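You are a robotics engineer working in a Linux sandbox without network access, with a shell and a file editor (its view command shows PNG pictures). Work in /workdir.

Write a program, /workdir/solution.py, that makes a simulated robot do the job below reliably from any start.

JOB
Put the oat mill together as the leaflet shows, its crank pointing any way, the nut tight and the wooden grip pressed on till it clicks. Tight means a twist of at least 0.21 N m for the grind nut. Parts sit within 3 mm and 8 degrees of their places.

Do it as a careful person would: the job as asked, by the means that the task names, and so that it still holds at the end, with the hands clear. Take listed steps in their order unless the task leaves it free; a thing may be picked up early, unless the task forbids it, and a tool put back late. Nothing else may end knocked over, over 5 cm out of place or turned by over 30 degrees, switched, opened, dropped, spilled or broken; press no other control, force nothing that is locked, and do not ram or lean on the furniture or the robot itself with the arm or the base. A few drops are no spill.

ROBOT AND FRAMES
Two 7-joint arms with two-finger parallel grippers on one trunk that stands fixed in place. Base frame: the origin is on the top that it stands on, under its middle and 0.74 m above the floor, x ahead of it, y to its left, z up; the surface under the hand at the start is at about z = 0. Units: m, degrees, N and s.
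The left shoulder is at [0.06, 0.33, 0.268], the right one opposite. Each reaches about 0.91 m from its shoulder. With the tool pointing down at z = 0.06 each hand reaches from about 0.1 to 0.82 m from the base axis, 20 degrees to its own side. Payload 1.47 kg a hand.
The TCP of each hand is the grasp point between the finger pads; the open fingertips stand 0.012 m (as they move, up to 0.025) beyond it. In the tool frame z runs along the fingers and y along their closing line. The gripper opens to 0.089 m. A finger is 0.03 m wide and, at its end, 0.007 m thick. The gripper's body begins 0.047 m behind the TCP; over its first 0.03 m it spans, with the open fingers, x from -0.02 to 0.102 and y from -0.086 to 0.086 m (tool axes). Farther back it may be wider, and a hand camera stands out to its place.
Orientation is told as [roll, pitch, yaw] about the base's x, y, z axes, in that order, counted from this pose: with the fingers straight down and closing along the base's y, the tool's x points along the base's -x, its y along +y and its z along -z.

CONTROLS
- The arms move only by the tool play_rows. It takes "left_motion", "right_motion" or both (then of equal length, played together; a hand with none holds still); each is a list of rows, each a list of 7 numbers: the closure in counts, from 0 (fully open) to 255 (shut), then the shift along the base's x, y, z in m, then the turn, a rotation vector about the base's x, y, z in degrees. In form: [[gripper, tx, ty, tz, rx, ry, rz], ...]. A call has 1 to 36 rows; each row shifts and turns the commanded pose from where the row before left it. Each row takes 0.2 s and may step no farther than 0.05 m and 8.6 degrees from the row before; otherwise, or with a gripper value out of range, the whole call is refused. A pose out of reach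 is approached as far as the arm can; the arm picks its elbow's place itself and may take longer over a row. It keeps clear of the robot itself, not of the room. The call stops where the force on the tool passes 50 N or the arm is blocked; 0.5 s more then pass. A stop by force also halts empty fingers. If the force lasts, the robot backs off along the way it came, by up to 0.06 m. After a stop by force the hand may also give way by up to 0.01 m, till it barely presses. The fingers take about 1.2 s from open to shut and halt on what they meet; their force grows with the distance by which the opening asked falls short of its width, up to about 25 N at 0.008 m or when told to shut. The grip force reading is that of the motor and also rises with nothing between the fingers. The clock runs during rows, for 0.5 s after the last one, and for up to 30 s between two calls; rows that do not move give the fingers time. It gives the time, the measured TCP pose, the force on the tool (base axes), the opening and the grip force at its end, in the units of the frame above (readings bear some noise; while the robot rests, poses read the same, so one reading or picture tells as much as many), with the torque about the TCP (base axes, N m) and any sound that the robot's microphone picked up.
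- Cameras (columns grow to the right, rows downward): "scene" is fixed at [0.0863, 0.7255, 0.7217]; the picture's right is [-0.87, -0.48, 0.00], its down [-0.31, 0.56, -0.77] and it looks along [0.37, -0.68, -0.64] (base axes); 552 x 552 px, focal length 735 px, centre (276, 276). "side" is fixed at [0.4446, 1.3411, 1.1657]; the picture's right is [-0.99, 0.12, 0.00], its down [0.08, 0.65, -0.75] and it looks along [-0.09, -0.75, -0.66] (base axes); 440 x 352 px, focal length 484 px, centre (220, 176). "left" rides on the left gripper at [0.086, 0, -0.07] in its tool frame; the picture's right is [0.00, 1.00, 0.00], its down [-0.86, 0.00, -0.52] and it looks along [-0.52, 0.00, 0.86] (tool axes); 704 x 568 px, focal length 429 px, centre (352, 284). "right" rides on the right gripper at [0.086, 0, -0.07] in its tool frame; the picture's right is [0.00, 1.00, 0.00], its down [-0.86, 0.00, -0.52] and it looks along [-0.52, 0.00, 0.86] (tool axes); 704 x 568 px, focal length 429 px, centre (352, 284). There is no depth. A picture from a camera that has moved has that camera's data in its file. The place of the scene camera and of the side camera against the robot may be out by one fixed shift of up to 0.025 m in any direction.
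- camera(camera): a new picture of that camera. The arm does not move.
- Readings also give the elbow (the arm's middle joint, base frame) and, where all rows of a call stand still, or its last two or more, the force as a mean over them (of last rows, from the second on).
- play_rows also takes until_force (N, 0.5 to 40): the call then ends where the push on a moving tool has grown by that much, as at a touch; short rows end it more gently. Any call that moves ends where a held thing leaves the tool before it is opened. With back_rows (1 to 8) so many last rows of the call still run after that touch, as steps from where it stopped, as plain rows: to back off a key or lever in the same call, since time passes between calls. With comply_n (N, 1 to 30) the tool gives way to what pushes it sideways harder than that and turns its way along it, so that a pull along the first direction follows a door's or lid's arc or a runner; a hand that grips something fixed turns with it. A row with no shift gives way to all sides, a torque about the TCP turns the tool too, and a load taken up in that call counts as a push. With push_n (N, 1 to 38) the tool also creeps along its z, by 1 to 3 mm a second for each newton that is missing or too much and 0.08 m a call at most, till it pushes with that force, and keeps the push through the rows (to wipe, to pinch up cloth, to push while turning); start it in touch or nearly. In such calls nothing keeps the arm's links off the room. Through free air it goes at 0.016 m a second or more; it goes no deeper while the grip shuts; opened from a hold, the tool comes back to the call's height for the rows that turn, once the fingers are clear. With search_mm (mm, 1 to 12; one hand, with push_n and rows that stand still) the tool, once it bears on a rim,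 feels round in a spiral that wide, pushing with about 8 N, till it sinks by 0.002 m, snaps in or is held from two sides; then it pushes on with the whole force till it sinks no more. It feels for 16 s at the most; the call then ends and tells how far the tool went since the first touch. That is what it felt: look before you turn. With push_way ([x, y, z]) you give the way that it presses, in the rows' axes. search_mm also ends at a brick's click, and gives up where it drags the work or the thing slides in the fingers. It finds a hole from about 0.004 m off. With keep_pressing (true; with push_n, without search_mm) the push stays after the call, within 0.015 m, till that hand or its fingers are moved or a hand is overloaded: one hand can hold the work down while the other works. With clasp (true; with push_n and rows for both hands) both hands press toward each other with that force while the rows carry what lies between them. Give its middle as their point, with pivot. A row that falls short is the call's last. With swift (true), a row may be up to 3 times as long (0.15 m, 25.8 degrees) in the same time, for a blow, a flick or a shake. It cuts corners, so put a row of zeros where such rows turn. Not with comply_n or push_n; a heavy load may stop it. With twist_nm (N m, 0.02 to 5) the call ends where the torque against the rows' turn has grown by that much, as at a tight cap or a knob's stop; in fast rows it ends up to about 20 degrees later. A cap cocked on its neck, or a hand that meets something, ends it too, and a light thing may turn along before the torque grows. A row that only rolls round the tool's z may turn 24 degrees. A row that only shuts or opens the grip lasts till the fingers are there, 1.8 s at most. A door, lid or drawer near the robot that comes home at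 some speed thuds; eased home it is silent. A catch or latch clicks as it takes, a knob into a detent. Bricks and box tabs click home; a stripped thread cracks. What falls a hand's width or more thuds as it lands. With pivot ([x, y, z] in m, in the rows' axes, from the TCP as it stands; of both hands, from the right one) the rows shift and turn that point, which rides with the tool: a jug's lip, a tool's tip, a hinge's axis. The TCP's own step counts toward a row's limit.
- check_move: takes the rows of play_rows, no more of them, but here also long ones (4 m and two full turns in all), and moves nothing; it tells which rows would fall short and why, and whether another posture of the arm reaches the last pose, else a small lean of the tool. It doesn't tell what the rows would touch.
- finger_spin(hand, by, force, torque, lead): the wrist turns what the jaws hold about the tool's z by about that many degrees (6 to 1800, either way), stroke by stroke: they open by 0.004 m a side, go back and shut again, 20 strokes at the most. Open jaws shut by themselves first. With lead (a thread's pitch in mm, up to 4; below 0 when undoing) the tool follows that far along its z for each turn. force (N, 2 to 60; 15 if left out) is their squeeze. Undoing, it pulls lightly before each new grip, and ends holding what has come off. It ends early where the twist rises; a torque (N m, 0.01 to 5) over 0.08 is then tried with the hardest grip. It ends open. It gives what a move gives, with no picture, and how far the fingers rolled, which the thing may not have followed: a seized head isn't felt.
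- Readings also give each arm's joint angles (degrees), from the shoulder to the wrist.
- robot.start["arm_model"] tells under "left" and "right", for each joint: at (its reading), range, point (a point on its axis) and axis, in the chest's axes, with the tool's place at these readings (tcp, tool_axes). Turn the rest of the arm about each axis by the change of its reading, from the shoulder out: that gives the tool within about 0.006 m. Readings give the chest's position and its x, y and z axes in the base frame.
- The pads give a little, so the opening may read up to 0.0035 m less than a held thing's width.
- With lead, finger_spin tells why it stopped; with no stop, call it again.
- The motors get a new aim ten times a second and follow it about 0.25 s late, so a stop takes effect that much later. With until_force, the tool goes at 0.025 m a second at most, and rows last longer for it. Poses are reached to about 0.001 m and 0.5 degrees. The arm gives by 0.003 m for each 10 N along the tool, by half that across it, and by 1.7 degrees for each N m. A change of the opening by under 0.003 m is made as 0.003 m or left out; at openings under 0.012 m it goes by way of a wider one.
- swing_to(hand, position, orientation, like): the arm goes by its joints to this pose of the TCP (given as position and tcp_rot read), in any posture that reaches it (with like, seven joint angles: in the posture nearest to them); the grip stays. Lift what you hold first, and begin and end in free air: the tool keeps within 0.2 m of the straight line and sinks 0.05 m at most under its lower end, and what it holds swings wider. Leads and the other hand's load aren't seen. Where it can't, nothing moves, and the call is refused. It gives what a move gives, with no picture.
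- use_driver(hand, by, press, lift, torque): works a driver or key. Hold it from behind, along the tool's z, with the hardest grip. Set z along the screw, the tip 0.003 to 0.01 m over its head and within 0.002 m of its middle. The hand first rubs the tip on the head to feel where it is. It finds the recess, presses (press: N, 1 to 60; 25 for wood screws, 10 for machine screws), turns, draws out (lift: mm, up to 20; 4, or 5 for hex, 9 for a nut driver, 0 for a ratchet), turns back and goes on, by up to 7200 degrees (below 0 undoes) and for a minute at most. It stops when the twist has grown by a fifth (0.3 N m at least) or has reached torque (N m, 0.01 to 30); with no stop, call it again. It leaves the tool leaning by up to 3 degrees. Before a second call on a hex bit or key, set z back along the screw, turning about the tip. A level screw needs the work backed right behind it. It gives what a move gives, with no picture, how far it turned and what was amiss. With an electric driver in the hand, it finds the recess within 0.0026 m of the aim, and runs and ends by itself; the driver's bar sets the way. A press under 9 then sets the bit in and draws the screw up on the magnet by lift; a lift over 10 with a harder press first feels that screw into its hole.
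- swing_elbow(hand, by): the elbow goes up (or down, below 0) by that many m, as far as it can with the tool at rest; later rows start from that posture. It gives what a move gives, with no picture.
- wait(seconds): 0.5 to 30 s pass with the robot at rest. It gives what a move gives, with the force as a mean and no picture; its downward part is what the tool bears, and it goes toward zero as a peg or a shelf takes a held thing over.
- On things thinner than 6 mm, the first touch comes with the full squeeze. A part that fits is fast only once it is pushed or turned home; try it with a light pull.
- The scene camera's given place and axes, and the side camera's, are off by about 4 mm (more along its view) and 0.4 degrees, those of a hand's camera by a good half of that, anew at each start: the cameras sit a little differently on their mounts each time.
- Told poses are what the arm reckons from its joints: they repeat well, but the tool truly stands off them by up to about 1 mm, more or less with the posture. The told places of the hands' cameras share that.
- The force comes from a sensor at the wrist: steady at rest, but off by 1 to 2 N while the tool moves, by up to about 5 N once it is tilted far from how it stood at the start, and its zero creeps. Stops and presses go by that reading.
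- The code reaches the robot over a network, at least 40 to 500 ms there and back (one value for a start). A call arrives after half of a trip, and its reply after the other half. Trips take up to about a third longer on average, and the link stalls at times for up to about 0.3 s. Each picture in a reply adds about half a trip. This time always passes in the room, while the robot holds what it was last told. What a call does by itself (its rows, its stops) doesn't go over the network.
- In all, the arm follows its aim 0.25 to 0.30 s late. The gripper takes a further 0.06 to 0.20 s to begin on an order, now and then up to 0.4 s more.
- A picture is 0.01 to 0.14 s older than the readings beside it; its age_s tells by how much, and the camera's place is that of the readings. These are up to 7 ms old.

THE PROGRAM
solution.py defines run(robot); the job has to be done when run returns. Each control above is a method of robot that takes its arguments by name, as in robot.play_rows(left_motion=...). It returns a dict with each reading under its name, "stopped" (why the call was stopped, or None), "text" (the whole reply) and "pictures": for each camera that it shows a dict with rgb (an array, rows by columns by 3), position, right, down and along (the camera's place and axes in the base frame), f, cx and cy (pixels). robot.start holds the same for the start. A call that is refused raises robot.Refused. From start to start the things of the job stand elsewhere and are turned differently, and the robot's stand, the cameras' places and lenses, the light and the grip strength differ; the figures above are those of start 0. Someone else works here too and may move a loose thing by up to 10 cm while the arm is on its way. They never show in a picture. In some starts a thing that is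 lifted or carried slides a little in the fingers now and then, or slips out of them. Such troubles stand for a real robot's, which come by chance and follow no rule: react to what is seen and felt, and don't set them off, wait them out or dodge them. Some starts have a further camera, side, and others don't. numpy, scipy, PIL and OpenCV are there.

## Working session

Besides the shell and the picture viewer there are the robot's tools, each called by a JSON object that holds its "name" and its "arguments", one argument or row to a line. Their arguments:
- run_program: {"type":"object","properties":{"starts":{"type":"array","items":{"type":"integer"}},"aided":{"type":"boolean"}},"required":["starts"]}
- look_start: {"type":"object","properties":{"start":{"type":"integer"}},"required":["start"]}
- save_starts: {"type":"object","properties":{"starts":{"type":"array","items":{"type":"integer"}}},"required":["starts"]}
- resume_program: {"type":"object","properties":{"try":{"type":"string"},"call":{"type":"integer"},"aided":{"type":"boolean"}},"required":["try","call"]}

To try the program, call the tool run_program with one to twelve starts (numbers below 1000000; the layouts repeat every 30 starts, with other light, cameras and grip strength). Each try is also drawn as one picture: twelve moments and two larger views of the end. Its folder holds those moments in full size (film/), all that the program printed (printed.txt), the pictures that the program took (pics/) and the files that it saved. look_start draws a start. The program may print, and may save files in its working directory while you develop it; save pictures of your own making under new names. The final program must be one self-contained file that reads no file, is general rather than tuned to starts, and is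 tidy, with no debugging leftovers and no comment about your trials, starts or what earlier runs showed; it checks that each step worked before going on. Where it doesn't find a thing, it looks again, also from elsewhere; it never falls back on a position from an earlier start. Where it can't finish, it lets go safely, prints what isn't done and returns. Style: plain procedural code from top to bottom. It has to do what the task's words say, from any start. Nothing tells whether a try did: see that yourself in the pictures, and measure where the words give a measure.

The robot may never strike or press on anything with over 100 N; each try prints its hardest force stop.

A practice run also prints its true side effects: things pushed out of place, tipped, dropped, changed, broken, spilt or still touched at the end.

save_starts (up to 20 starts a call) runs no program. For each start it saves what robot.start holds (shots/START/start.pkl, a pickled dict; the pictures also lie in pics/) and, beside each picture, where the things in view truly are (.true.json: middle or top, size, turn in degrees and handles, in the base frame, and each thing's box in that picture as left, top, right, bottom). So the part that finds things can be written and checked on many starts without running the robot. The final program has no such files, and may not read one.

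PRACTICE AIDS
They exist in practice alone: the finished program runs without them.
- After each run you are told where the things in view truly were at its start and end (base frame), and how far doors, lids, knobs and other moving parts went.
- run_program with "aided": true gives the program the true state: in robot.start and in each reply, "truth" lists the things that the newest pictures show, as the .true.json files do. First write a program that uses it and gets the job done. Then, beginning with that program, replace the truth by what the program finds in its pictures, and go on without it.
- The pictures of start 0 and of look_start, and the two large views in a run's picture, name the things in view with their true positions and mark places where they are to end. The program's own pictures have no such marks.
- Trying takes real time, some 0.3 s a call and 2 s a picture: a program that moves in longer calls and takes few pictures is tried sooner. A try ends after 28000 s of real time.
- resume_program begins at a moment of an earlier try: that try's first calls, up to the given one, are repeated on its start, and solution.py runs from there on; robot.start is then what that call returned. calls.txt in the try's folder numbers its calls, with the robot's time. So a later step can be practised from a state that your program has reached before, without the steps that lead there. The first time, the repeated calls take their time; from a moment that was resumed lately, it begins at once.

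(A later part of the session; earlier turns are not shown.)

```bash
cd /workdir && cat src/p0_head.py src/p1_arm.py
```

```text
"""Puts the oat mill together: pan, bed stone, sleeve, runner stone, hopper, crank, collar, nut, grip."""
import math

import cv2
import numpy as np
from scipy.spatial.transform import Rotation
import os, pickle, time  #DBG

EX, EY, EZ = np.eye(3)
HANDS = ("left", "right")
SIDE = {"left": -1, "right": 1}
TOOL_DOWN = np.diag([-1.0, 1.0, -1.0])
CAMERA_ON_TOOL = np.array([0.086, 0.0, -0.07])
FULL_OPENING = 0.0887


class Trouble(Exception):
    """A step did not work; the text says which."""


# ---------------------------------------------------------------- geometry

def turn(axis, degrees):
    """Rotation matrix about an axis."""
    return Rotation.from_rotvec(unit(axis) * math.radians(degrees)).as_matrix()


def unit(v):
    v = np.asarray(v, float)
    return v / np.maximum(np.linalg.norm(v, axis=-1, keepdims=True), 1e-12)


def angle_between(a, b):
    return math.degrees(math.acos(np.clip(unit(a) @ unit(b), -1, 1)))


def rotvec(R):
    return Rotation.from_matrix(R).as_rotvec()


def from_rotvec(v):
    return Rotation.from_rotvec(v).as_matrix()


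def upright_to(axis):
    """The smallest rotation that takes the vertical to this axis."""
    normal = np.cross(EZ, axis)
    return turn(normal if np.linalg.norm(normal) > 1e-9 else EX, angle_between(EZ, axis))


def heading(v):
    return math.degrees(math.atan2(v[1], v[0]))


def wrap(degrees, period=360.0):
    return (degrees + period / 2) % period - period / 2


def tool_rotation(yaw, lean=0.0):
    """Fingers down; lean tips the hand about its closing line so that the camera rises."""
    return turn(EZ, yaw) @ turn(EY, lean) @ TOOL_DOWN


def compose(a, b):
    """Pose b, given in the frame of pose a. A pose is (position, rotation)."""
    return a[0] + a[1] @ b[0], a[1] @ b[1]


def invert(a):
    return -a[1].T @ a[0], a[1].T


def shifted(pose, shift):
    return pose[0] + np.asarray(shift, float), pose[1]


def nudged(pose, step):
    return pose[0] + step[:3], from_rotvec(step[3:]) @ pose[1]


def difference(pose, reference):
    return np.concatenate([pose[0] - reference[0], rotvec(pose[1] @ reference[1].T)])


# ---------------------------------------------------------------- the arms' kinematics and clearance

def forward(model, joints):
    """Joint points, joint axes, TCP and tool rotation for each row of joint angles."""
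    change = np.radians(np.atleast_2d(joints) - model["at"])
    R = np.tile(np.eye(3), (len(change), 1, 1))
    t = np.tile(model["chest"], (len(change), 1))
    points, axes = [], []
    for j, (axis, point) in enumerate(zip(model["axis"], model["point"])):
        K = np.cross(np.eye(3), axis)
        points.append(R @ point + t)
        axes.append(R @ axis)
        a = change[:, j, None, None]
        R = R @ (np.eye(3) + np.sin(a) * K + (1 - np.cos(a)) * (K @ K))
        t = points[-1] - R @ point
    return np.stack(points, 1), np.stack(axes, 1), R @ model["tcp"] + t, R @ model["tool_axes"].T


def inverse(model, position, rotation, joints, rounds):
    """Least joint change that reaches the poses; also the miss and how far each is from a singular posture."""
    joints = np.array(joints, float)
    for _ in range(rounds):
        points, axes, tcp, R = forward(model, joints)
        miss = np.hstack([position - tcp, 0.2 * rotvec(rotation @ R.transpose(0, 2, 1))])
        J = np.concatenate([np.cross(axes, tcp[:, None] - points), 0.2 * axes], 2)
        JJ = J.transpose(0, 2, 1) @ J
        step = (J @ np.linalg.solve(JJ + 1e-4 * np.eye(6), miss[..., None]))[..., 0]
        joints += np.degrees(step * np.minimum(1, 0.6 / (np.abs(step).max(1, keepdims=True) + 1e-9)))
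    return joints, np.linalg.norm(miss, axis=1), np.sqrt(np.maximum(np.linalg.eigvalsh(JJ)[:, 0], 0))


ARM_RADII = np.array([0.05] * 5 + [0.048] * 5 + [0.05, 0.05, 0.045, 0.043, 0.04, 0.036, 0.036, 0.042, 0.042, 0.04])
UPPER_ARM, WRIST = slice(0, 9), slice(14, 20)


def arm_spheres(hand, points, axes, R):
    """Centres of the spheres that cover an arm, from its foot to its wrist."""
    s = SIDE[hand]
    shoulder, elbow, wrist = points[:, 1], points[:, 3], points[:, 4]
    upper, fore = s * axes[:, 2], s * axes[:, 4]
    at_shoulder, at_elbow, at_wrist = s * axes[:, 1], s * axes[:, 3], s * axes[:, 5]
    centres = [shoulder * [1, 1, k] for k in (0.1, 0.33, 0.55, 0.78, 1)]
    centres += [shoulder + 0.07 * at_shoulder, shoulder + 0.06 * at_shoulder + 0.08 * upper,
                shoulder + 0.14 * upper, shoulder + 0.22 * upper,
                elbow + 0.025 * at_elbow, elbow - 0.07 * at_elbow,
                wrist - 0.25 * fore - 0.07 * at_elbow, wrist - 0.22 * fore, wrist - 0.16 * fore,
                wrist - 0.11 * fore - 0.015 * at_wrist, wrist - 0.07 * fore - 0.06 * at_wrist,
                wrist - 0.06 * at_wrist, wrist,
                points[:, 6] - 0.11 * R[:, :, 2], points[:, 6] - 0.05 * R[:, :, 2]]
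    return np.stack(centres, 1)


def fingertip(opening):
    """How far the fingertips stand beyond the TCP."""
    return math.sqrt(0.055 ** 2 - (opening / 2 - 0.009) ** 2) - 0.03


def hand_spheres(opening):
    """Spheres (x, y, z, radius) that cover the gripper and its camera, in the tool frame."""
    tip, half = fingertip(opening), opening / 2
    balls = [(0.094, 0, -0.085, 0.021), (0.075, 0, -0.099, 0.007), (0.062, 0, -0.107, 0.007),
             (0.049, 0, -0.115, 0.007), (0, 0, -0.072, 0.022), (0, 0, -0.054, 0.007)]
    for s in (-1, 1):
        balls += [(x, s * (half + 0.0035), tip - z, 0.0035)
                  for x in (-0.012, -0.004, 0.004, 0.012) for z in (0.003, 0.011, 0.02, 0.03, 0.04)]
        balls += [(x, s * (half + 0.007), tip - z, 0.006) for x in (-0.005, 0.005) for z in (0.016, 0.027, 0.038)]
        balls += [(0, s * (half + 0.012), tip - 0.05, 0.014), (0, s * (half + 0.03), tip - 0.07, 0.011),
                  (0, s * max(0.048, half + 0.034), -0.07, 0.011), (0, s * 0.03, -0.075, 0.026),
                  (0, s * 0.02, -0.105, 0.033), (0, s * 0.01, -0.145, 0.042)]
        balls += [(x, s * y, -0.06, 0.012) for x in (-0.013, 0.013) for y in (0.014, 0.042)]
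        balls += [(s * (0.0165 + 0.0029 * k), 0, -0.053 - 0.009 * k, 0.006) for k in range(6)]
        balls += [(-0.049, s * 0.007, z, 0.012) for z in (-0.092, -0.114)]
    return np.array(balls)


def tube(centre, R, outer, height, inner=-1.0, gap=0.0):
    """A cylinder about the z of R, hollow if inner is given; gap is the distance to keep from it."""
    return {"centre": np.asarray(centre, float), "R": R, "half": np.array([outer, inner, height / 2]),
            "round": True, "gap": gap}


def block(centre, R, size, gap=0.0):
    return {"centre": np.asarray(centre, float), "R": R, "half": np.asarray(size) / 2, "round": False, "gap": gap}


def clearance(centres, radii, solids):
    """For each set of spheres, the least distance to any of the solids."""
    least = np.full(len(centres), 1.0)
    low = centres.min((0, 1)) - 0.1
    high = centres.max((0, 1)) + 0.1
    for solid in solids:
        a, b, c = solid["half"]
        reach = np.abs(solid["R"]) @ ((a, a, c) if solid["round"] else (a, b, c))
        if np.any(solid["centre"] + reach < low) or np.any(solid["centre"] - reach > high):
            continue
        local = (centres - solid["centre"]) @ solid["R"]
        if solid["round"]:
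            r = np.hypot(local[..., 0], local[..., 1])
            out = [np.maximum(r - a, b - r), np.abs(local[..., 2]) - c]
        else:
            out = [np.abs(local[..., k]) - h for k, h in enumerate((a, b, c))]
        distance = np.sqrt(sum(np.maximum(o, 0) ** 2 for o in out)) + np.minimum(np.maximum.reduce(out), 0)
        least = np.minimum(least, (distance - radii).min(1) - solid["gap"])
    return least


def sphere_gap(a, radii_a, b, radii_b):
    squared = (a * a).sum(-1)[:, :, None] + (b * b).sum(-1)[:, None] - 2 * a @ b.transpose(0, 2, 1)
    return (np.sqrt(np.maximum(squared, 0)) - radii_a[:, None] - radii_b).min((1, 2))


def hand_clearance(positions, rotations, balls, solids):
    return clearance(balls[:, :3] @ rotations.transpose(0, 2, 1) + positions[:, None], balls[:, 3], solids)


def other_hand(hand):
    return HANDS[1 - HANDS.index(hand)]


def arm_clearance(world, hand, joints, balls, solids):
    """Least distance of the arm's links to the solids, and of arm and hand to the robot itself."""
    points, axes, tcp, R = forward(world["model"][hand], joints)
    links = arm_spheres(hand, points, axes, R)
    large = balls[balls[:, 3] > 0.01]
    far_end = np.concatenate([links[:, WRIST], large[:, :3] @ R.transpose(0, 2, 1) + tcp[:, None]], 1)
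    far_radii = np.concatenate([ARM_RADII[WRIST], large[:, 3]])
    least = np.minimum(clearance(links[:, 5:], ARM_RADII[5:], solids),
                       sphere_gap(far_end, far_radii, links[:, UPPER_ARM], ARM_RADII[UPPER_ARM]))
    least = np.minimum(least, sphere_gap(far_end[:, 6:], far_radii[6:], links[:, 9:14], ARM_RADII[9:14]))
    other = other_hand(hand)
    points, axes, tcp, R = forward(world["model"][other], joints_of(world, other))
    body = hand_spheres(FULL_OPENING)
    body = body[body[:, 3] > 0.005]
    its = np.concatenate([arm_spheres(other, points, axes, R), (body[:, :3] @ R[0].T + tcp)[None]], 1)
    mine = np.concatenate([links[:, 5:14], far_end], 1)
    return np.minimum(least, sphere_gap(mine, np.concatenate([ARM_RADII[5:14], far_radii]),
                                        its, np.concatenate([ARM_RADII, body[:, 3]])) - 0.01)


def joint_strain(model, joints):
    """Zero for postures well inside the joint ranges, large near their ends."""
    low, high = model["range"].T
    room = np.minimum(joints - low, high - joints)
    comfort = np.array([40, 35, 40, 20, 40, 30, 45])
    return (np.maximum(1 - room / comfort, 0) ** 2).sum(1) * 4 + 100.0 * (room < comfort * 0.25).any(1)


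def posture_seeds(world, hand, position):
    """Starting guesses that cover the elbow's and the wrist's choices."""
    azimuth = SIDE[hand] * heading(position - world["model"][hand]["point"][0])
    return np.array([[azimuth - 0.8 * swivel, -10, swivel, 135, roll, bend, 0]
                     for swivel in (-75, -35, 0, 35, 75)
                     for roll, bend in ((0, 55), (-80, 45), (80, 45), (-110, -25), (110, -25))])


def best_postures(world, hand, routes, costs, balls, solids, count=3):
    """Ranks routes (equally long lists of tool poses) with the posture in which each should begin."""
    model, now = world["model"][hand], joints_of(world, hand)
    seeds = [np.vstack([posture_seeds(world, hand, route[0][0]), now]) for route in routes]
    which = np.repeat(np.arange(len(routes)), len(seeds[0]))
    positions = np.array([[p for p, _ in route] for route in routes])
    rotations = np.array([[R for _, R in route] for route in routes])
    joints = np.vstack(seeds)
    facing = forward(model, joints)[3].transpose(0, 2, 1) @ rotations[which, 0]
    joints[:, 6] += SIDE[hand] * np.degrees(np.arctan2(facing[:, 1, 0], facing[:, 0, 0]))
    first = joints = wrap(inverse(model, positions[which, 0], rotations[which, 0], joints, 22)[0])
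    total = np.asarray(costs, float)[which] + np.abs(first - now) @ np.array([2, 2, 2, 1, 2, 1, 1]) / 900
    worst = np.zeros(len(which))
    for k in range(positions.shape[1]):
        before = joints
        joints, miss, manipulability = inverse(model, positions[which, k], rotations[which, k], joints, 5)
        room = arm_clearance(world, hand, joints, balls, solids)
        strain = joint_strain(model, joints) + (np.maximum(1 - room / 0.04, 0) * 1.5) ** 2
        strain += np.maximum(0.05 - manipulability, 0) * 50 + (joints[:, 2] / 120) ** 2 * 0.4
        strain += 100.0 * ((miss > 0.001) | (room < 0.004) | (np.abs(joints - before).max(1) > 45))
        worst = np.maximum(worst, strain)
        keep = worst < 50
        which, first, joints, total, worst = which[keep], first[keep], joints[keep], total[keep], worst[keep]
        if not len(which):
            return []
    ranked = []
    for k in np.argsort(total + worst):
        if all(which[k] != index or np.abs(first[k] - q).max() > 40 for _, index, q in ranked):
            ranked.append((total[k] + worst[k], which[k], first[k]))
            if len(ranked) == count:
                break
    return ranked


def joint_path(world, hand, goal, balls, solids):
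    """Postures that lead to the goal with room all along the way, or None."""
    model, start = world["model"][hand], joints_of(world, hand)

    def room_along(*stops):
        joints = np.vstack([np.linspace(a, b, 3 + int(np.abs(b - a).max() / 5)) for a, b in zip(stops, stops[1:])])
        _, _, tcp, R = forward(model, joints)
        room = np.minimum(hand_clearance(tcp, R, balls, solids), arm_clearance(world, hand, joints, balls, solids))
        from_ends = np.minimum(np.abs(joints - start).max(1), np.abs(joints - goal).max(1))
        wanted = np.minimum(0.022, min(room[0], room[-1]) - 0.002 + from_ends * 0.0006)
        return (room - wanted).min() >= 0

    if room_along(start, goal):
        return [goal]
    rng = np.random.default_rng(0)
    low, high = model["range"].T
    for spread in (8, 16, 28, 45):
        for _ in range(30):
            offset = rng.normal(0, spread, 7)
            share = rng.uniform(0, 0.5, 7)
            stops = [np.clip(start + (goal - start) * s + offset, low + 8, high - 8) for s in (share, 1 - share)]
            if room_along(start, *stops, goal):
                return stops + [goal]
    return None


# ---------------------------------------------------------------- moving

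def joints_of(world, hand):
    return np.array(world["reading"][hand + "_joint angles"], float)


def tool_pose(world, hand):
    reading = world["reading"]
    R = Rotation.from_euler("xyz", reading[hand + "_tcp_rot"], degrees=True).as_matrix() @ TOOL_DOWN
    return np.array(reading[hand + "_position"], float), R


def force_on(world, hand):
    return np.array(world["reading"][hand + "_force"], float)


def opening_of(world, hand):
    return world["reading"][hand + "_grip_width"]


def play(robot, world, hand, rows, **options):
    """Plays rows and keeps track of the pose that the arm is told to hold; tells why they stopped, if they did."""
    stop, aim = None, world["aim"][hand]
    while rows and not stop:
        reply = robot.play_rows(**{hand + "_motion": rows[:36]}, **options)
        take_reply(world, reply)
        raw(world, rows[0], len(rows), options)  #DBG
        start, stop, tool = aim[0], reply["stopped"], tool_pose(world, hand)
        for row in rows[:36]:
            aim = nudged(aim, np.array([*row[1:4], *np.radians(row[4:])]))
        if stop:
            way = unit(aim[0] - start)
            aim = start + way * (way @ (tool[0] - start)), aim[1]
        off = difference(aim, tool)
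        if "push_n" in options or np.linalg.norm(off[:3]) > 0.003 or np.linalg.norm(off[3:]) > 0.02:
            aim = tool
        world["aim"][hand], rows = aim, rows[36:]
    return stop


def take_reply(world, reply):
    world["reading"] = reply
    world["heard"] += reply["text"]


def move(robot, world, hand, pose, step=0.025, **options):
    """A straight move of the tool."""
    change = difference(pose, world["aim"][hand])
    shift, spin = change[:3], np.degrees(change[3:])
    count = max(1, math.ceil(np.linalg.norm(shift) / step), math.ceil(np.linalg.norm(spin) / 7))
    row = [world["closure"][hand], *map(float, shift / count), *map(float, spin / count)]
    stop = play(robot, world, hand, [row] * count, **options)
    log("    move miss", (difference(tool_pose(world, hand), pose) * (1000, 1000, 1000, 57, 57, 57)).round(1), stop and stop[:90])  #DBG
    return stop


def swing(robot, world, hand, path):
    """Follows a list of postures in short swings; tells whether it arrived."""
    model = world["model"][hand]
    for goal in path:
        start = joints_of(world, hand)
        count = math.ceil(np.max(np.abs(goal - start) / (40, 40, 40, 40, 55, 55, 100)))
        for joints in np.linspace(start, goal, count + 1)[1:]:
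            _, _, tcp, R = forward(model, joints)
            angles = Rotation.from_matrix(R[0] @ TOOL_DOWN).as_euler("xyz", degrees=True)
            try:
                take_reply(world, robot.swing_to(hand=hand, position=tcp[0].tolist(), orientation=angles.tolist(),
                                                 like=joints.tolist()))
            except robot.Refused as refusal:
                log("swing refused", refusal, joints)  #DBG
                return False
            arrived = np.linalg.norm(tool_pose(world, hand)[0] - tcp[0]) < 0.002
            world["aim"][hand] = (tcp[0], R[0]) if arrived else tool_pose(world, hand)
            raw(world, "swing", (difference(tool_pose(world, hand), (tcp[0], R[0])) * 1000).round(1))  #DBG
            if world["reading"]["stopped"] or np.abs(joints_of(world, hand) - joints).max() > 15:
                log("swing off", world["reading"]["stopped"], joints, joints_of(world, hand))  #DBG
                return False
    return True


def plan(world, hand, routes, costs, balls, solids):
    """The best route that the arm can reach and follow, as (cost, index, postures that lead to it), or None."""
    order, ranked = np.argsort(costs), []
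    for batch in np.split(order[:330], (30, 90, 190)):
        if len(batch) and not (len(ranked) > 2 and ranked[0][0] < costs[batch[0]] + 1.0):
            found = best_postures(world, hand, [routes[k] for k in batch], np.asarray(costs)[batch], balls, solids, 4)
            ranked = sorted(ranked + [(cost, batch[k], posture) for cost, k, posture in found], key=lambda r: r[0])
    for cost, index, posture in ranked[:6]:
        path = joint_path(world, hand, posture, balls, solids)
        log("  posture", hand, round(cost, 2), round(costs[index], 2), posture.round(), "path", path and len(path))  #DBG
        if path:
            return cost, index, path
    return None


def closure_for(opening):
    return int(np.clip(round(255 * (1 - opening / FULL_OPENING)), 0, 255))


def set_fingers(robot, world, hand, opening):
    world["closure"][hand] = closure_for(opening)
    play(robot, world, hand, [[world["closure"][hand], 0, 0, 0, 0, 0, 0]])
    log("    fingers", opening, world["closure"][hand], opening_of(world, hand))  #DBG


def new_world(robot):
    models = {}
    for hand in HANDS:
        told = robot.start["arm_model"][hand]
        model = {key: np.array(told[key], float) for key in ("at", "range", "point", "axis", "tcp", "tool_axes")}
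        model["axis"] = unit(model["axis"])
        model["chest"] = np.array(robot.start["chest position"], float)
        models[hand] = model
    world = {"model": models, "reading": robot.start, "heard": "", "closure": {hand: 0 for hand in HANDS},
             "mount": {hand: (np.zeros(3), np.eye(3)) for hand in HANDS}, "boards": [], "poses": {}, "mill": ["stand"],
             "false leads": {}, "evidence": [], "parked": set(), "held": None}
    world["aim"] = {hand: tool_pose(world, hand) for hand in HANDS}
    return world


def log(*a):  #DBG
    np.set_printoptions(precision=4, suppress=True, linewidth=200)  #DBG
    print(*a, file=open("log.txt", "a"))  #DBG


def raw(world, *a):  #DBG
    print("-----", *a, "\n" + world["reading"]["text"][:1500], file=open("raw.txt", "a"))  #DBG
```

```bash
cd /workdir && cat src/p2_shapes.py src/p3_vision.py
```

```text
# ---------------------------------------------------------------- what the things look like
# A shape is a table of edge samples (point, tangent, the normals of the two faces that meet there,
# whether the edge is sharp, its weight) and a table of samples of round walls, whose outline depends on the view.

def ring(radius, z, below, above, sharp=True, weight=1.0, x=0.0, count=None):
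    """A circular edge; below and above are its faces' normals as (outward, upward)."""
    count = count or int(np.clip(radius * 1300, 10, 44))
    a = (np.arange(count) + 0.5) * 2 * np.pi / count
    out = np.stack([np.cos(a), np.sin(a), 0 * a], 1)
    normals = [unit(n[0] * out + n[1] * EZ) for n in (below, above)]
    return np.hstack([radius * out + (x, 0, z), np.cross(EZ, out), *normals, np.tile([sharp, weight], (count, 1))])


def line(a, b, normal, other=None, count=4, weight=1.0):
    """A straight sharp edge."""
    a, b = np.array(a, float), np.array(b, float)
    points = a + ((np.arange(count) + 0.5) / count)[:, None] * (b - a)
    rest = [*unit(b - a), *normal, *(normal if other is None else other), True, weight]
    return np.hstack([points, np.tile(rest, (count, 1))])


def square(half_x, half_y, z, normal, count=3, walls=False):
    corners = [(half_x, half_y, z), (-half_x, half_y, z), (-half_x, -half_y, z), (half_x, -half_y, z)]
    return np.vstack([line(corners[k], corners[(k + 1) % 4], normal, wall if walls else None, count)
                      for k, wall in enumerate((EY, -EX, -EY, EX))])


def lathe(profile, soft=(), x=0.0, spacing=0.005, weight=1.0):
    """Edges and walls of a turned body; the profile lists (radius, z) upward and soft names its rounded corners."""
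    profile = np.array(profile, float)
    steps = np.diff(profile, axis=0)
    normals = [(0, -1), *unit(np.stack([steps[:, 1], -steps[:, 0]], 1)), (0, 1)]
    edges = [ring(r, z, normals[k], normals[k + 1], k not in soft, weight, x) for k, (r, z) in enumerate(profile)]
    walls = []
    for start, step, normal in zip(profile, steps, normals[1:]):
        count = int(round(np.linalg.norm(step) / spacing))
        walls += [(x, *(start + step * (k + 0.5) / count), *normal, weight) for k in range(count)]
    return np.vstack(edges), np.reshape(walls, (-1, 6))


def shape(*pieces):
    """Joins tables of edges and of walls, given alone or in pairs, into a pair."""
    tables = [table for piece in pieces for table in (piece if isinstance(piece, tuple) else [piece])]
    return tuple(np.vstack([np.zeros((0, width))] + [t for t in tables if t.shape[1] == width]) for width in (14, 6))


def face_ring(radius, z, facing=1, **options):
    """A circle drawn on a face that looks up (1) or down (-1)."""
    return ring(radius, z, (0, facing), (0, facing), **options)


def prism(half_x, half_y, low, high, count):
    uprights = [line((x * half_x, y * half_y, low), (x * half_x, y * half_y, high), x * EX, y * EY, count)
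                for x in (-1, 1) for y in (-1, 1)]
    return np.vstack([square(half_x, half_y, high, EZ, walls=True), square(half_x, half_y, low, -EZ, walls=True), *uprights])


def both_faces(make, size, height, **options):
    """A hole's edges on the top and on the bottom face."""
    return np.vstack([make(size, height, 1, **options), make(size, 0, -1, **options)])


def square_hole(half, z, facing):
    return square(half, half, z, facing * EZ, count=4)


def drum(radius, low, high, inner=-1.0, x=0.0):
    return tube((x, 0, (low + high) / 2), np.eye(3), radius, high - low, inner)


def placed(solids, pose, gap=0.0):
    return [dict(solid, centre=pose[0] + pose[1] @ solid["centre"], R=pose[1] @ solid["R"], gap=solid["gap"] + gap)
            for solid in solids]


def outline(form, eyes):
    """Edge points, their tangents and their weights (0 if hidden) as seen from each eye, in the shape's frame."""
    edges, walls = form
    front = [eyes @ n.T - (n * edges[:, :3]).sum(1) > 0.004 for n in (edges[:, 6:9], edges[:, 9:12])]
    seen = np.where(edges[:, 12] > 0, front[0] | front[1], front[0] ^ front[1]) * edges[:, 13]
    points = [np.broadcast_to(edges[:, :3], (len(eyes), len(edges), 3))]
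    tangents = [np.broadcast_to(edges[:, 3:6], points[0].shape)]
    weights = [seen]
    x, r, z, out, up, weight = walls.T
    dx, dy, dz = eyes[:, :1] - x, eyes[:, 1:2] + 0 * x, eyes[:, 2:] - z
    cosine = (out * r - up * dz) / (out * np.hypot(dx, dy) + 1e-9)
    for s in (-1, 1):
        a = np.arctan2(dy, dx) + s * np.arccos(np.clip(cosine, -1, 1))
        c, n = np.cos(a), np.sin(a)
        points.append(np.stack([x + r * c, r * n, z + 0 * c], -1))
        tangents.append(np.stack([-up * c, -up * n, out + 0 * c], -1))
        weights.append((np.abs(cosine) < 0.9) * weight * np.clip(2.5 * np.hypot(dx, dy) / np.sqrt(dx**2 + dy**2 + dz**2), 0, 1))
    return np.concatenate(points, 1), np.concatenate(tangents, 1), np.concatenate(weights, 1)


SHAFT_TIP = 0.170
CRANK_PIN = np.array([0.066, 0, 0.025])
BOARD_SIZE = np.array([0.24, 0.23, 0.01])
BOARD = shape(square(0.12, 0.115, 0.01, EZ, 16))
HOLDERS = [block((0.075, y, 0.015), np.eye(3), (0.041, 0.009, 0.01)) for y in (0.08, 0.021)] + [
    tube((0.075, -0.07, 0.018), np.eye(3), 0.004, 0.016)]
LEAFLET_SLOPE = unit([0.193, 0, 0.265])
LEAFLET = shape(line((0, -0.21, 0.002), (0, 0.21, 0.002), EZ, count=24),
                *[line((0, y, 0), LEAFLET_SLOPE * 0.16 + y * EY, EZ, count=16) for y in (-0.21, 0.21)])
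SHAFT = shape(lathe([(0.004, 0.145), (0.004, 0.1675), (0.003, SHAFT_TIP)], soft=(0, 1), spacing=0.003))
SLEEVE_TOP = shape(square(0.007, 0.007, 0.067, EZ, count=8), prism(0.0069, 0.0069, 0.045, 0.067, 5)[24:])
PIN = shape(lathe([(0.004, 0.007), (0.004, 0.024), (0.003, 0.025)], soft=(0, 1), x=0.066, spacing=0.003))

# Each part stands on the origin of its frame, as it is to sit in the mill. "seat" is its height there, "sides" how
# many turns of it look alike (0: round), "held" the radius and the heights at which the fingers may take it.
PARTS = {
    "stand": {
        "title": "mill stand", "radius": 0.074, "height": 0.016, "sides": 0,
        "form": shape(lathe([(0.074, 0), (0.074, 0.011), (0.070, 0.015)], soft=(1, 2)),
                      lathe([(0.016, 0.016), (0.016, 0.053), (0.0145, 0.055)], soft=(0, 1), spacing=0.008),
                      lathe([(0.004, 0.06), (0.004, 0.165)], soft=(0, 1), spacing=0.012)[1]),
        "solids": [drum(0.074, 0, 0.015), drum(0.016, 0, 0.055), drum(0.004, 0, SHAFT_TIP)]},
    "pan": {
        "title": "flour pan", "radius": 0.062, "height": 0.026, "sides": 0, "seat": 0.016, "held": (0.02, 0.002, 0.024),
        "form": shape(lathe([(0.059, 0), (0.062, 0.003), (0.062, 0.026)], soft=(1,), spacing=0.008),
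                      face_ring(0.02, 0.024), both_faces(face_ring, 0.0167, 0.024)),
        "solids": [drum(0.062, 0, 0.026, 0.06), drum(0.062, 0, 0.002), drum(0.02, 0, 0.024)]},
    "bed": {
        "title": "grey bed stone", "radius": 0.028, "height": 0.018, "sides": 0, "seat": 0.055, "held": (0.028, 0, 0.018),
        "form": shape(lathe([(0.028, 0), (0.028, 0.018)]), both_faces(face_ring, 0.0045, 0.0175, count=12)),
        "solids": [drum(0.028, 0, 0.018)]},
    "sleeve": {
        "title": "square drive sleeve", "radius": 0.01, "height": 0.067, "sides": 4, "seat": 0.073,
        "held": (0.007, 0.04, 0.067),
        "form": shape(prism(0.0069, 0.0069, 0, 0.067, 8), both_faces(face_ring, 0.0045, 0.067, count=12)),
        "solids": [block((0, 0, 0.0335), np.eye(3), (0.014, 0.014, 0.067))]},
    "runner": {
        "title": "beige runner stone", "radius": 0.028, "height": 0.022, "sides": 4, "seat": 0.073,
        "held": (0.028, 0, 0.022),
        "form": shape(lathe([(0.028, 0), (0.028, 0.022)]), both_faces(square_hole, 0.0074, 0.022)),
        "solids": [drum(0.028, 0, 0.022)]},
    "hopper": {
        "title": "copper hopper", "radius": 0.029, "height": 0.032, "sides": 4, "seat": 0.095,
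        "held": (0.029, 0.018, 0.032),
        "form": shape(lathe([(0.021, 0), (0.029, 0.018), (0.029, 0.032)], soft=(1,)), face_ring(0.028, 0.032),
                      both_faces(face_ring, 0.014, 0.032), both_faces(square_hole, 0.0074, 0.032)),
        "solids": [drum(0.022, 0, 0.01), drum(0.026, 0.007, 0.016), drum(0.029, 0.014, 0.032)]},
    "crank": {
        "title": "black crank", "radius": 0.016, "height": 0.016, "sides": 1, "seat": 0.127, "held": (0.016, 0, 0.016),
        "form": shape(lathe([(0.016, 0), (0.016, 0.016)]), both_faces(square_hole, 0.0073, 0.016), PIN,
                      lathe([(0.008, 0), (0.008, 0.007)], x=0.066, weight=0.6),
                      *[line((0.017, s * 0.0068, z), (0.06, s * 0.0068, z), s * EY, f * EZ, 7)
                        for s in (-1, 1) for z, f in ((0.0005, -1), (0.0065, 1))]),
        "solids": [drum(0.016, 0, 0.016), block((0.04, 0, 0.0035), np.eye(3), (0.056, 0.014, 0.007)),
                   drum(0.008, 0, 0.007, x=0.066), drum(0.004, 0, 0.025, x=0.066)]},
    "collar": {
        "title": "white collar", "radius": 0.012, "height": 0.009, "sides": 0, "seat": 0.143, "held": (0.012, 0, 0.009),
        "form": shape(lathe([(0.012, 0), (0.012, 0.009)], spacing=0.003), both_faces(face_ring, 0.0044, 0.0085, count=12)),
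        "solids": [drum(0.012, 0, 0.009)]},
    "nut": {
        "title": "grind nut", "radius": 0.015, "height": 0.015, "sides": 0, "seat": 0.152, "held": (0.015, 0.004, 0.015),
        "form": shape(lathe([(0.0146, 0.004), (0.0146, 0.015)], spacing=0.003), both_faces(face_ring, 0.004, 0.015, count=12)),
        "solids": [drum(0.008, 0, 0.005), drum(0.015, 0.004, 0.015)]},
    "grip": {
        "title": "wooden grip", "radius": 0.013, "height": 0.032, "sides": 0, "seat": 0.134, "held": (0.013, 0.012, 0.028),
        "form": shape(lathe([(0.01, 0), (0.0131, 0.0115), (0.0131, 0.028), (0.0105, 0.032)], soft=(1, 2), spacing=0.003),
                      face_ring(0.004, 0, -1, count=12)),
        "solids": [drum(0.01, 0, 0.012), drum(0.013, 0.01, 0.032)]},
}
ORDER = ("pan", "bed", "sleeve", "runner", "hopper", "crank", "collar", "nut", "grip")


# Colours against the table's grey, as (lightness, redness, yellowness), and how far they spread.
COLOURS = {
    "stand": ((-33, 88, 6), (50, 25, 20)), "pan": ((0, 0, -2), (70, 16, 14)), "bed": ((0, 2, -3), (40, 9, 9)),
    "sleeve": ((-50, 50, 85), (70, 35, 45)), "runner": ((15, 3, 15), (40, 10, 9)),
    "hopper": ((-95, 90, 42), (80, 35, 25)), "crank": ((-65, 10, 3), (40, 14, 13)),
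    "collar": ((25, -5, -5), (40, 11, 10)), "nut": ((-35, 25, 80), (70, 25, 40)),
    "grip": ((-10, 25, 32), (55, 13, 13)), "board": ((0, 21, 28), (45, 11, 10)),
    "cloth": ((-35, -60, 1), (80, 22, 25)), "leaflet": ((30, -2, 2), (30, 10, 10))}
GLEAMING = ("pan", "sleeve", "runner", "collar", "nut", "leaflet")


# ---------------------------------------------------------------- fitting shapes to pictures

def new_picture(told, hand, tool, opening):
    """A hand camera's picture with what the fitting needs."""
    rgb = cv2.GaussianBlur(told["rgb"].astype(np.float32), (0, 0), 0.7)
    log_rgb = np.log(rgb + 25)
    light = log_rgb.mean(2)
    features = np.dstack([light, 1.6 * (log_rgb[..., 0] - log_rgb[..., 1]), 1.2 * (log_rgb[..., 1] - log_rgb[..., 2])])
    U, _, Vt = np.linalg.svd(np.stack([told["right"], told["down"], told["along"]], 1))
    picture = {"hand": hand, "features": features * 100, "tool": tool, "opening": opening, "cache": {},
               "glare": rgb[..., :2].min(2) > 238, "hidden by": [],
               "told": (np.array(told["position"], float), U @ Vt), "f": told["f"],
               "centre": np.array([told["cx"], told["cy"]]) - 0.5}
    picture["fingers"], picture["claimed"] = np.zeros((2, *light.shape), np.uint8)
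    tip = fingertip(opening)
    for s in (-1, 1):
        for half_x, (y0, y1), (z0, z1) in ((0.018, (-0.0025, 0.012), (tip + 0.003, tip - 0.045)),
                                           (0.018, (-0.004, 0.03), (tip - 0.04, -0.06))):
            corners = [(x, s * (opening / 2 + y), z) for x in (-half_x, half_x) for y in (y0, y1) for z in (z0, z1)]
            local = (np.array(corners) @ tool[1].T + tool[0] - picture["told"][0]) @ picture["told"][1]
            pixels = local[:, :2] / np.maximum(local[:, 2:], 0.01) * picture["f"] + picture["centre"]
            cv2.fillConvexPoly(picture["fingers"], cv2.convexHull(pixels.astype(np.int32)), 1)
    return picture


def take_picture(robot, world, hand):
    told = robot.camera(camera=hand)["pictures"][hand]
    picture = new_picture(told, hand, tool_pose(world, hand), opening_of(world, hand))
    world["shots"] = world.get("shots", 0) + 1; picture["id"] = world["shots"]; picture["raw"] = told["rgb"]  #DBG
    pickle.dump(dict(told, rgb=cv2.imencode(".png", told["rgb"])[1], hand=hand, tool=picture["tool"], opening=picture["opening"], world={k: v for k, v in world.items() if k not in ("evidence", "reading", "heard", "survey")}), open("s%03d.pkl" % world["shots"], "wb"))  #DBG
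    log("  picture", world["shots"], hand, "t", world["reading"]["t"])  #DBG
    return picture


def show(world, pictures, form, pose, title):  #DBG
    for pic in pictures:  #DBG
        s = project_shape(world, pic, form, pose[0][None], pose[1][None]); px = s["pixels"][0][s["all"][0] > 0]  #DBG
        lo, hi = px.min(0), px.max(0); c = (lo + hi) / 2; half = min(max(hi - lo) / 2 * 1.25 + 12, 400); k = 150 / half  #DBG
        M = np.array([[k, 0, -k * (c[0] - half)], [0, k, -k * (c[1] - half)]])  #DBG
        im = cv2.warpAffine(pic["raw"][:, :, ::-1], M, (300, 300), flags=cv2.INTER_CUBIC)  #DBG
        for p, w, n in zip(s["pixels"][0], s["weights"][0], s["normals"][0]):  #DBG
            q = M @ [*p, 1]; t = np.array([n[1], -n[0]]) * 2.5  #DBG
            if w > 0.05: cv2.line(im, tuple(((q - t) * 16).astype(int).tolist()), tuple(((q + t) * 16).astype(int).tolist()), (255, 0, 0), 1, cv2.LINE_AA, 4)  #DBG
        cv2.imwrite("o%03d_%s.jpg" % (pic["id"], title), im)  #DBG


def camera_of(world, picture):
    return compose(picture["told"], world["mount"][picture["hand"]])


def pixels_of(world, picture, points):
    """Where points show in a picture, and whether they do."""
    position, R = camera_of(world, picture)
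    local = (points - position) @ R
    pixels = local[..., :2] / np.maximum(local[..., 2:], 0.01) * picture["f"] + picture["centre"]
    rows, columns = picture["fingers"].shape
    u, v = np.clip(pixels[..., 0], 0, columns - 1), np.clip(pixels[..., 1], 0, rows - 1)
    shown = (local[..., 2] > 0.03) & (u > 2) & (u < columns - 3) & (v > 2) & (v < rows - 3)
    index = (v + 0.5).astype(int) * columns + (u + 0.5).astype(int)
    between_pads = np.abs((points - picture["tool"][0]) @ picture["tool"][1][:, 1]) < picture["opening"] / 2 + 0.002
    shown &= (picture["fingers"].ravel()[index] == 0) | between_pads
    return pixels, shown, index, local


def project_shape(world, picture, form, positions, rotations):
    """A shape's edges in a picture, for many poses at once."""
    position, R = camera_of(world, picture)
    points, tangents, weights = outline(form, np.einsum("hi,hij->hj", position - positions, rotations))
    points = points @ rotations.transpose(0, 2, 1) + positions[:, None]
    pixels, shown, index, local = pixels_of(world, picture, points)
    tangents = tangents @ (rotations.transpose(0, 2, 1) @ R)
    along = tangents[..., :2] - local[..., :2] * (tangents[..., 2:] / np.maximum(local[..., 2:], 0.01))
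    length = np.linalg.norm(along, axis=-1)
    if len(positions) == 1 and picture["hidden by"]:
        rays = points[0, :, None] + unit(position - points[0])[:, None] * np.geomspace(0.002, 0.12, 20)[:, None]
        shown &= clearance(rays, 0, picture["hidden by"]) > -0.0008
    return {"points": points, "local": local, "pixels": pixels, "index": index, "all": weights * np.minimum(length, 1),
            "normals": along[..., ::-1] * (1, -1) / np.maximum(length, 1e-6)[..., None],
            "weights": weights * shown * np.minimum(length, 1)}


def edge_maps(picture, spread):
    """How clearly an edge of each of eight directions passes within so many pixels."""
    if spread not in picture["cache"]:
        if spread:
            kernel = cv2.getStructuringElement(cv2.MORPH_ELLIPSE, (2 * spread + 1, 2 * spread + 1))
            maps = [cv2.blur(cv2.dilate(m, kernel), (spread | 1, spread | 1)) for m in edge_maps(picture, 0)]
        else:
            gx, gy = (cv2.Sobel(picture["features"], cv2.CV_32F, k, 1 - k, scale=1 / 8) for k in (1, 0))
            xx, xy, yy = (cv2.GaussianBlur((a * b).sum(2), (0, 0), 0.8) for a, b in ((gx, gx), (gx, gy), (gy, gy)))
            total = np.sqrt(xx + yy)
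            crest = np.maximum(total - 0.8 * cv2.GaussianBlur(total, (0, 0), 3), 0) / (total + 1e-6)
            maps = []
            for a in np.arange(8) * np.pi / 8:
                aligned = np.maximum((xx - yy) * math.cos(2 * a) + 2 * xy * math.sin(2 * a), 0) / (xx + yy + 1e-6)
                strength = total * np.minimum(crest * 2.5, 1)
                maps.append((255 * aligned ** 2 * strength ** 2 / (strength ** 2 + 1.5 ** 2)).astype(np.uint8))
        picture["cache"][spread] = np.array(maps)
    return picture["cache"][spread]


def edge_support(world, pictures, form, positions, rotations, tolerance):
    """For many poses: the share of the shape's edges that the pictures bear out, and in how many views' worth."""
    found, total, views = (np.zeros(len(positions)) for _ in range(3))
    for picture in pictures:
        _, shown, _, local = pixels_of(world, picture, positions)
        inside = np.flatnonzero(shown) if len(positions) > 50 else np.arange(len(positions))
        if not len(inside):
            continue
        spread = int(np.clip(round(tolerance * picture["f"] / max(np.median(local[inside, 2]), 0.05)), 1, 8))
        maps = edge_maps(picture, spread).reshape(8, -1)
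        for part in np.array_split(inside, 1 + len(inside) // 1500):
            seen = project_shape(world, picture, form, positions[part], rotations[part])
            direction = np.rint(np.arctan2(seen["normals"][..., 1], seen["normals"][..., 0]) * (8 / np.pi)).astype(int)
            unclaimed = 1 - picture["claimed"].ravel()[seen["index"]]
            found[part] += (maps[direction % 8, seen["index"]] * unclaimed * seen["weights"]).sum(1) / 255
            total[part] += seen["weights"].sum(1)
            views[part] += seen["weights"].sum(1) / (seen["all"].sum(1) + 1e-6)
    return found / (total + 1e-6), views


def edge_offsets(picture, pixels, normals, reach):
    """How far along its normal the nearest clear edge lies from each pixel, and how clear that edge is."""
    steps = np.arange(-reach - 1.5, reach + 1.75, 0.5)
    profile = 0
    for aside in (-1.2, 0, 1.2):
        at = (pixels + aside * normals[:, ::-1] * (1, -1))[:, None] + steps[:, None] * normals[:, None]
        profile = profile + cv2.remap(picture["features"], at.astype(np.float32), None, cv2.INTER_LINEAR,
                                      borderMode=cv2.BORDER_REPLICATE) / 3
    slope = np.linalg.norm(profile[:, 2:] - profile[:, :-2], axis=2)
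    before, middle, after, steps = slope[:, :-2], slope[:, 1:-1], slope[:, 2:], steps[2:-2]
    peak = (middle >= before) & (middle > after)
    merit = peak * middle / (middle + 5) * np.exp(-0.5 * (steps / (0.7 * reach)) ** 2)
    rows, best = np.arange(len(pixels)), merit.argmax(1)
    a, b, c = before[rows, best], middle[rows, best], after[rows, best]
    return steps[best] + 0.25 * (a - c) / np.minimum(a - 2 * b + c, -1e-6) * peak[rows, best], \
        peak[rows, best] * b ** 2 / (b ** 2 + 2.0 ** 2)


def stiffness(shift, tilt, R=np.eye(3)):
    """How firmly a pose is believed: spreads in m and degrees along and about the axes of R."""
    frame = np.kron(np.eye(2), R)
    return frame @ np.diag(1 / np.concatenate([np.ones(3) * shift, np.radians(np.ones(3) * tilt)]) ** 2) @ frame.T


def fit(world, bodies, reaches, calibrate=False):
    """Moves bodies (form, pose, firm, pictures) onto the edges in their pictures, with the camera mounts if asked."""
    priors = [body["pose"] for body in bodies]
    size = 6 * len(bodies) + 12
    for reach in reaches:
        H, g = np.zeros((size, size)), np.zeros(size)
        for k, body in enumerate(bodies):
            own = np.arange(6 * k, 6 * k + 6)
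            H[np.ix_(own, own)] += body["firm"]
            g[own] -= body["firm"] @ difference(body["pose"], priors[k])
            for picture in body["pictures"]:
                seen = project_shape(world, picture, body["form"], body["pose"][0][None], body["pose"][1][None])
                use = seen["weights"][0] > 0.05
                if use.sum() < 6:
                    continue
                points, local, pixels, normals, weights = (seen[key][0, use] for key in
                                                           ("points", "local", "pixels", "normals", "weights"))
                span = float(np.clip(reach * picture["f"] / local[:, 2].mean(), 1.5, 22))
                offsets, clear = edge_offsets(picture, pixels, normals, span)
                weights = weights * clear / (1 + (offsets / (0.4 * span)) ** 2) / max(1.0, 0.15 * span)
                in_camera = np.column_stack([normals, -(normals * local[:, :2]).sum(1) / local[:, 2]])
                in_camera *= picture["f"] / local[:, 2:]
                in_world = in_camera @ camera_of(world, picture)[1].T
                J = np.hstack([in_world, np.cross(points - body["pose"][0], in_world),
                               -in_camera, -np.cross(local, in_camera)])
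                both = np.concatenate([own, size - 12 + 6 * HANDS.index(picture["hand"]) + np.arange(6)])
                H[np.ix_(both, both)] += J.T @ (J * weights[:, None])
                g[both] += J.T @ (weights * offsets)
        if calibrate:
            for k, hand in enumerate(HANDS):
                own = size - 12 + 6 * k + np.arange(6)
                H[np.ix_(own, own)] += stiffness(0.002, 0.2)
                g[own] -= stiffness(0.002, 0.2) @ difference(world["mount"][hand], (np.zeros(3), np.eye(3)))
        used = size if calibrate else size - 12
        step = np.linalg.solve(H[:used, :used], g[:used]).reshape(-1, 6)
        for body, change in zip(bodies, step):
            body["pose"] = nudged(body["pose"], change)
        for hand, change in zip(HANDS, step[len(bodies):]):
            world["mount"][hand] = nudged(world["mount"][hand], change)
```

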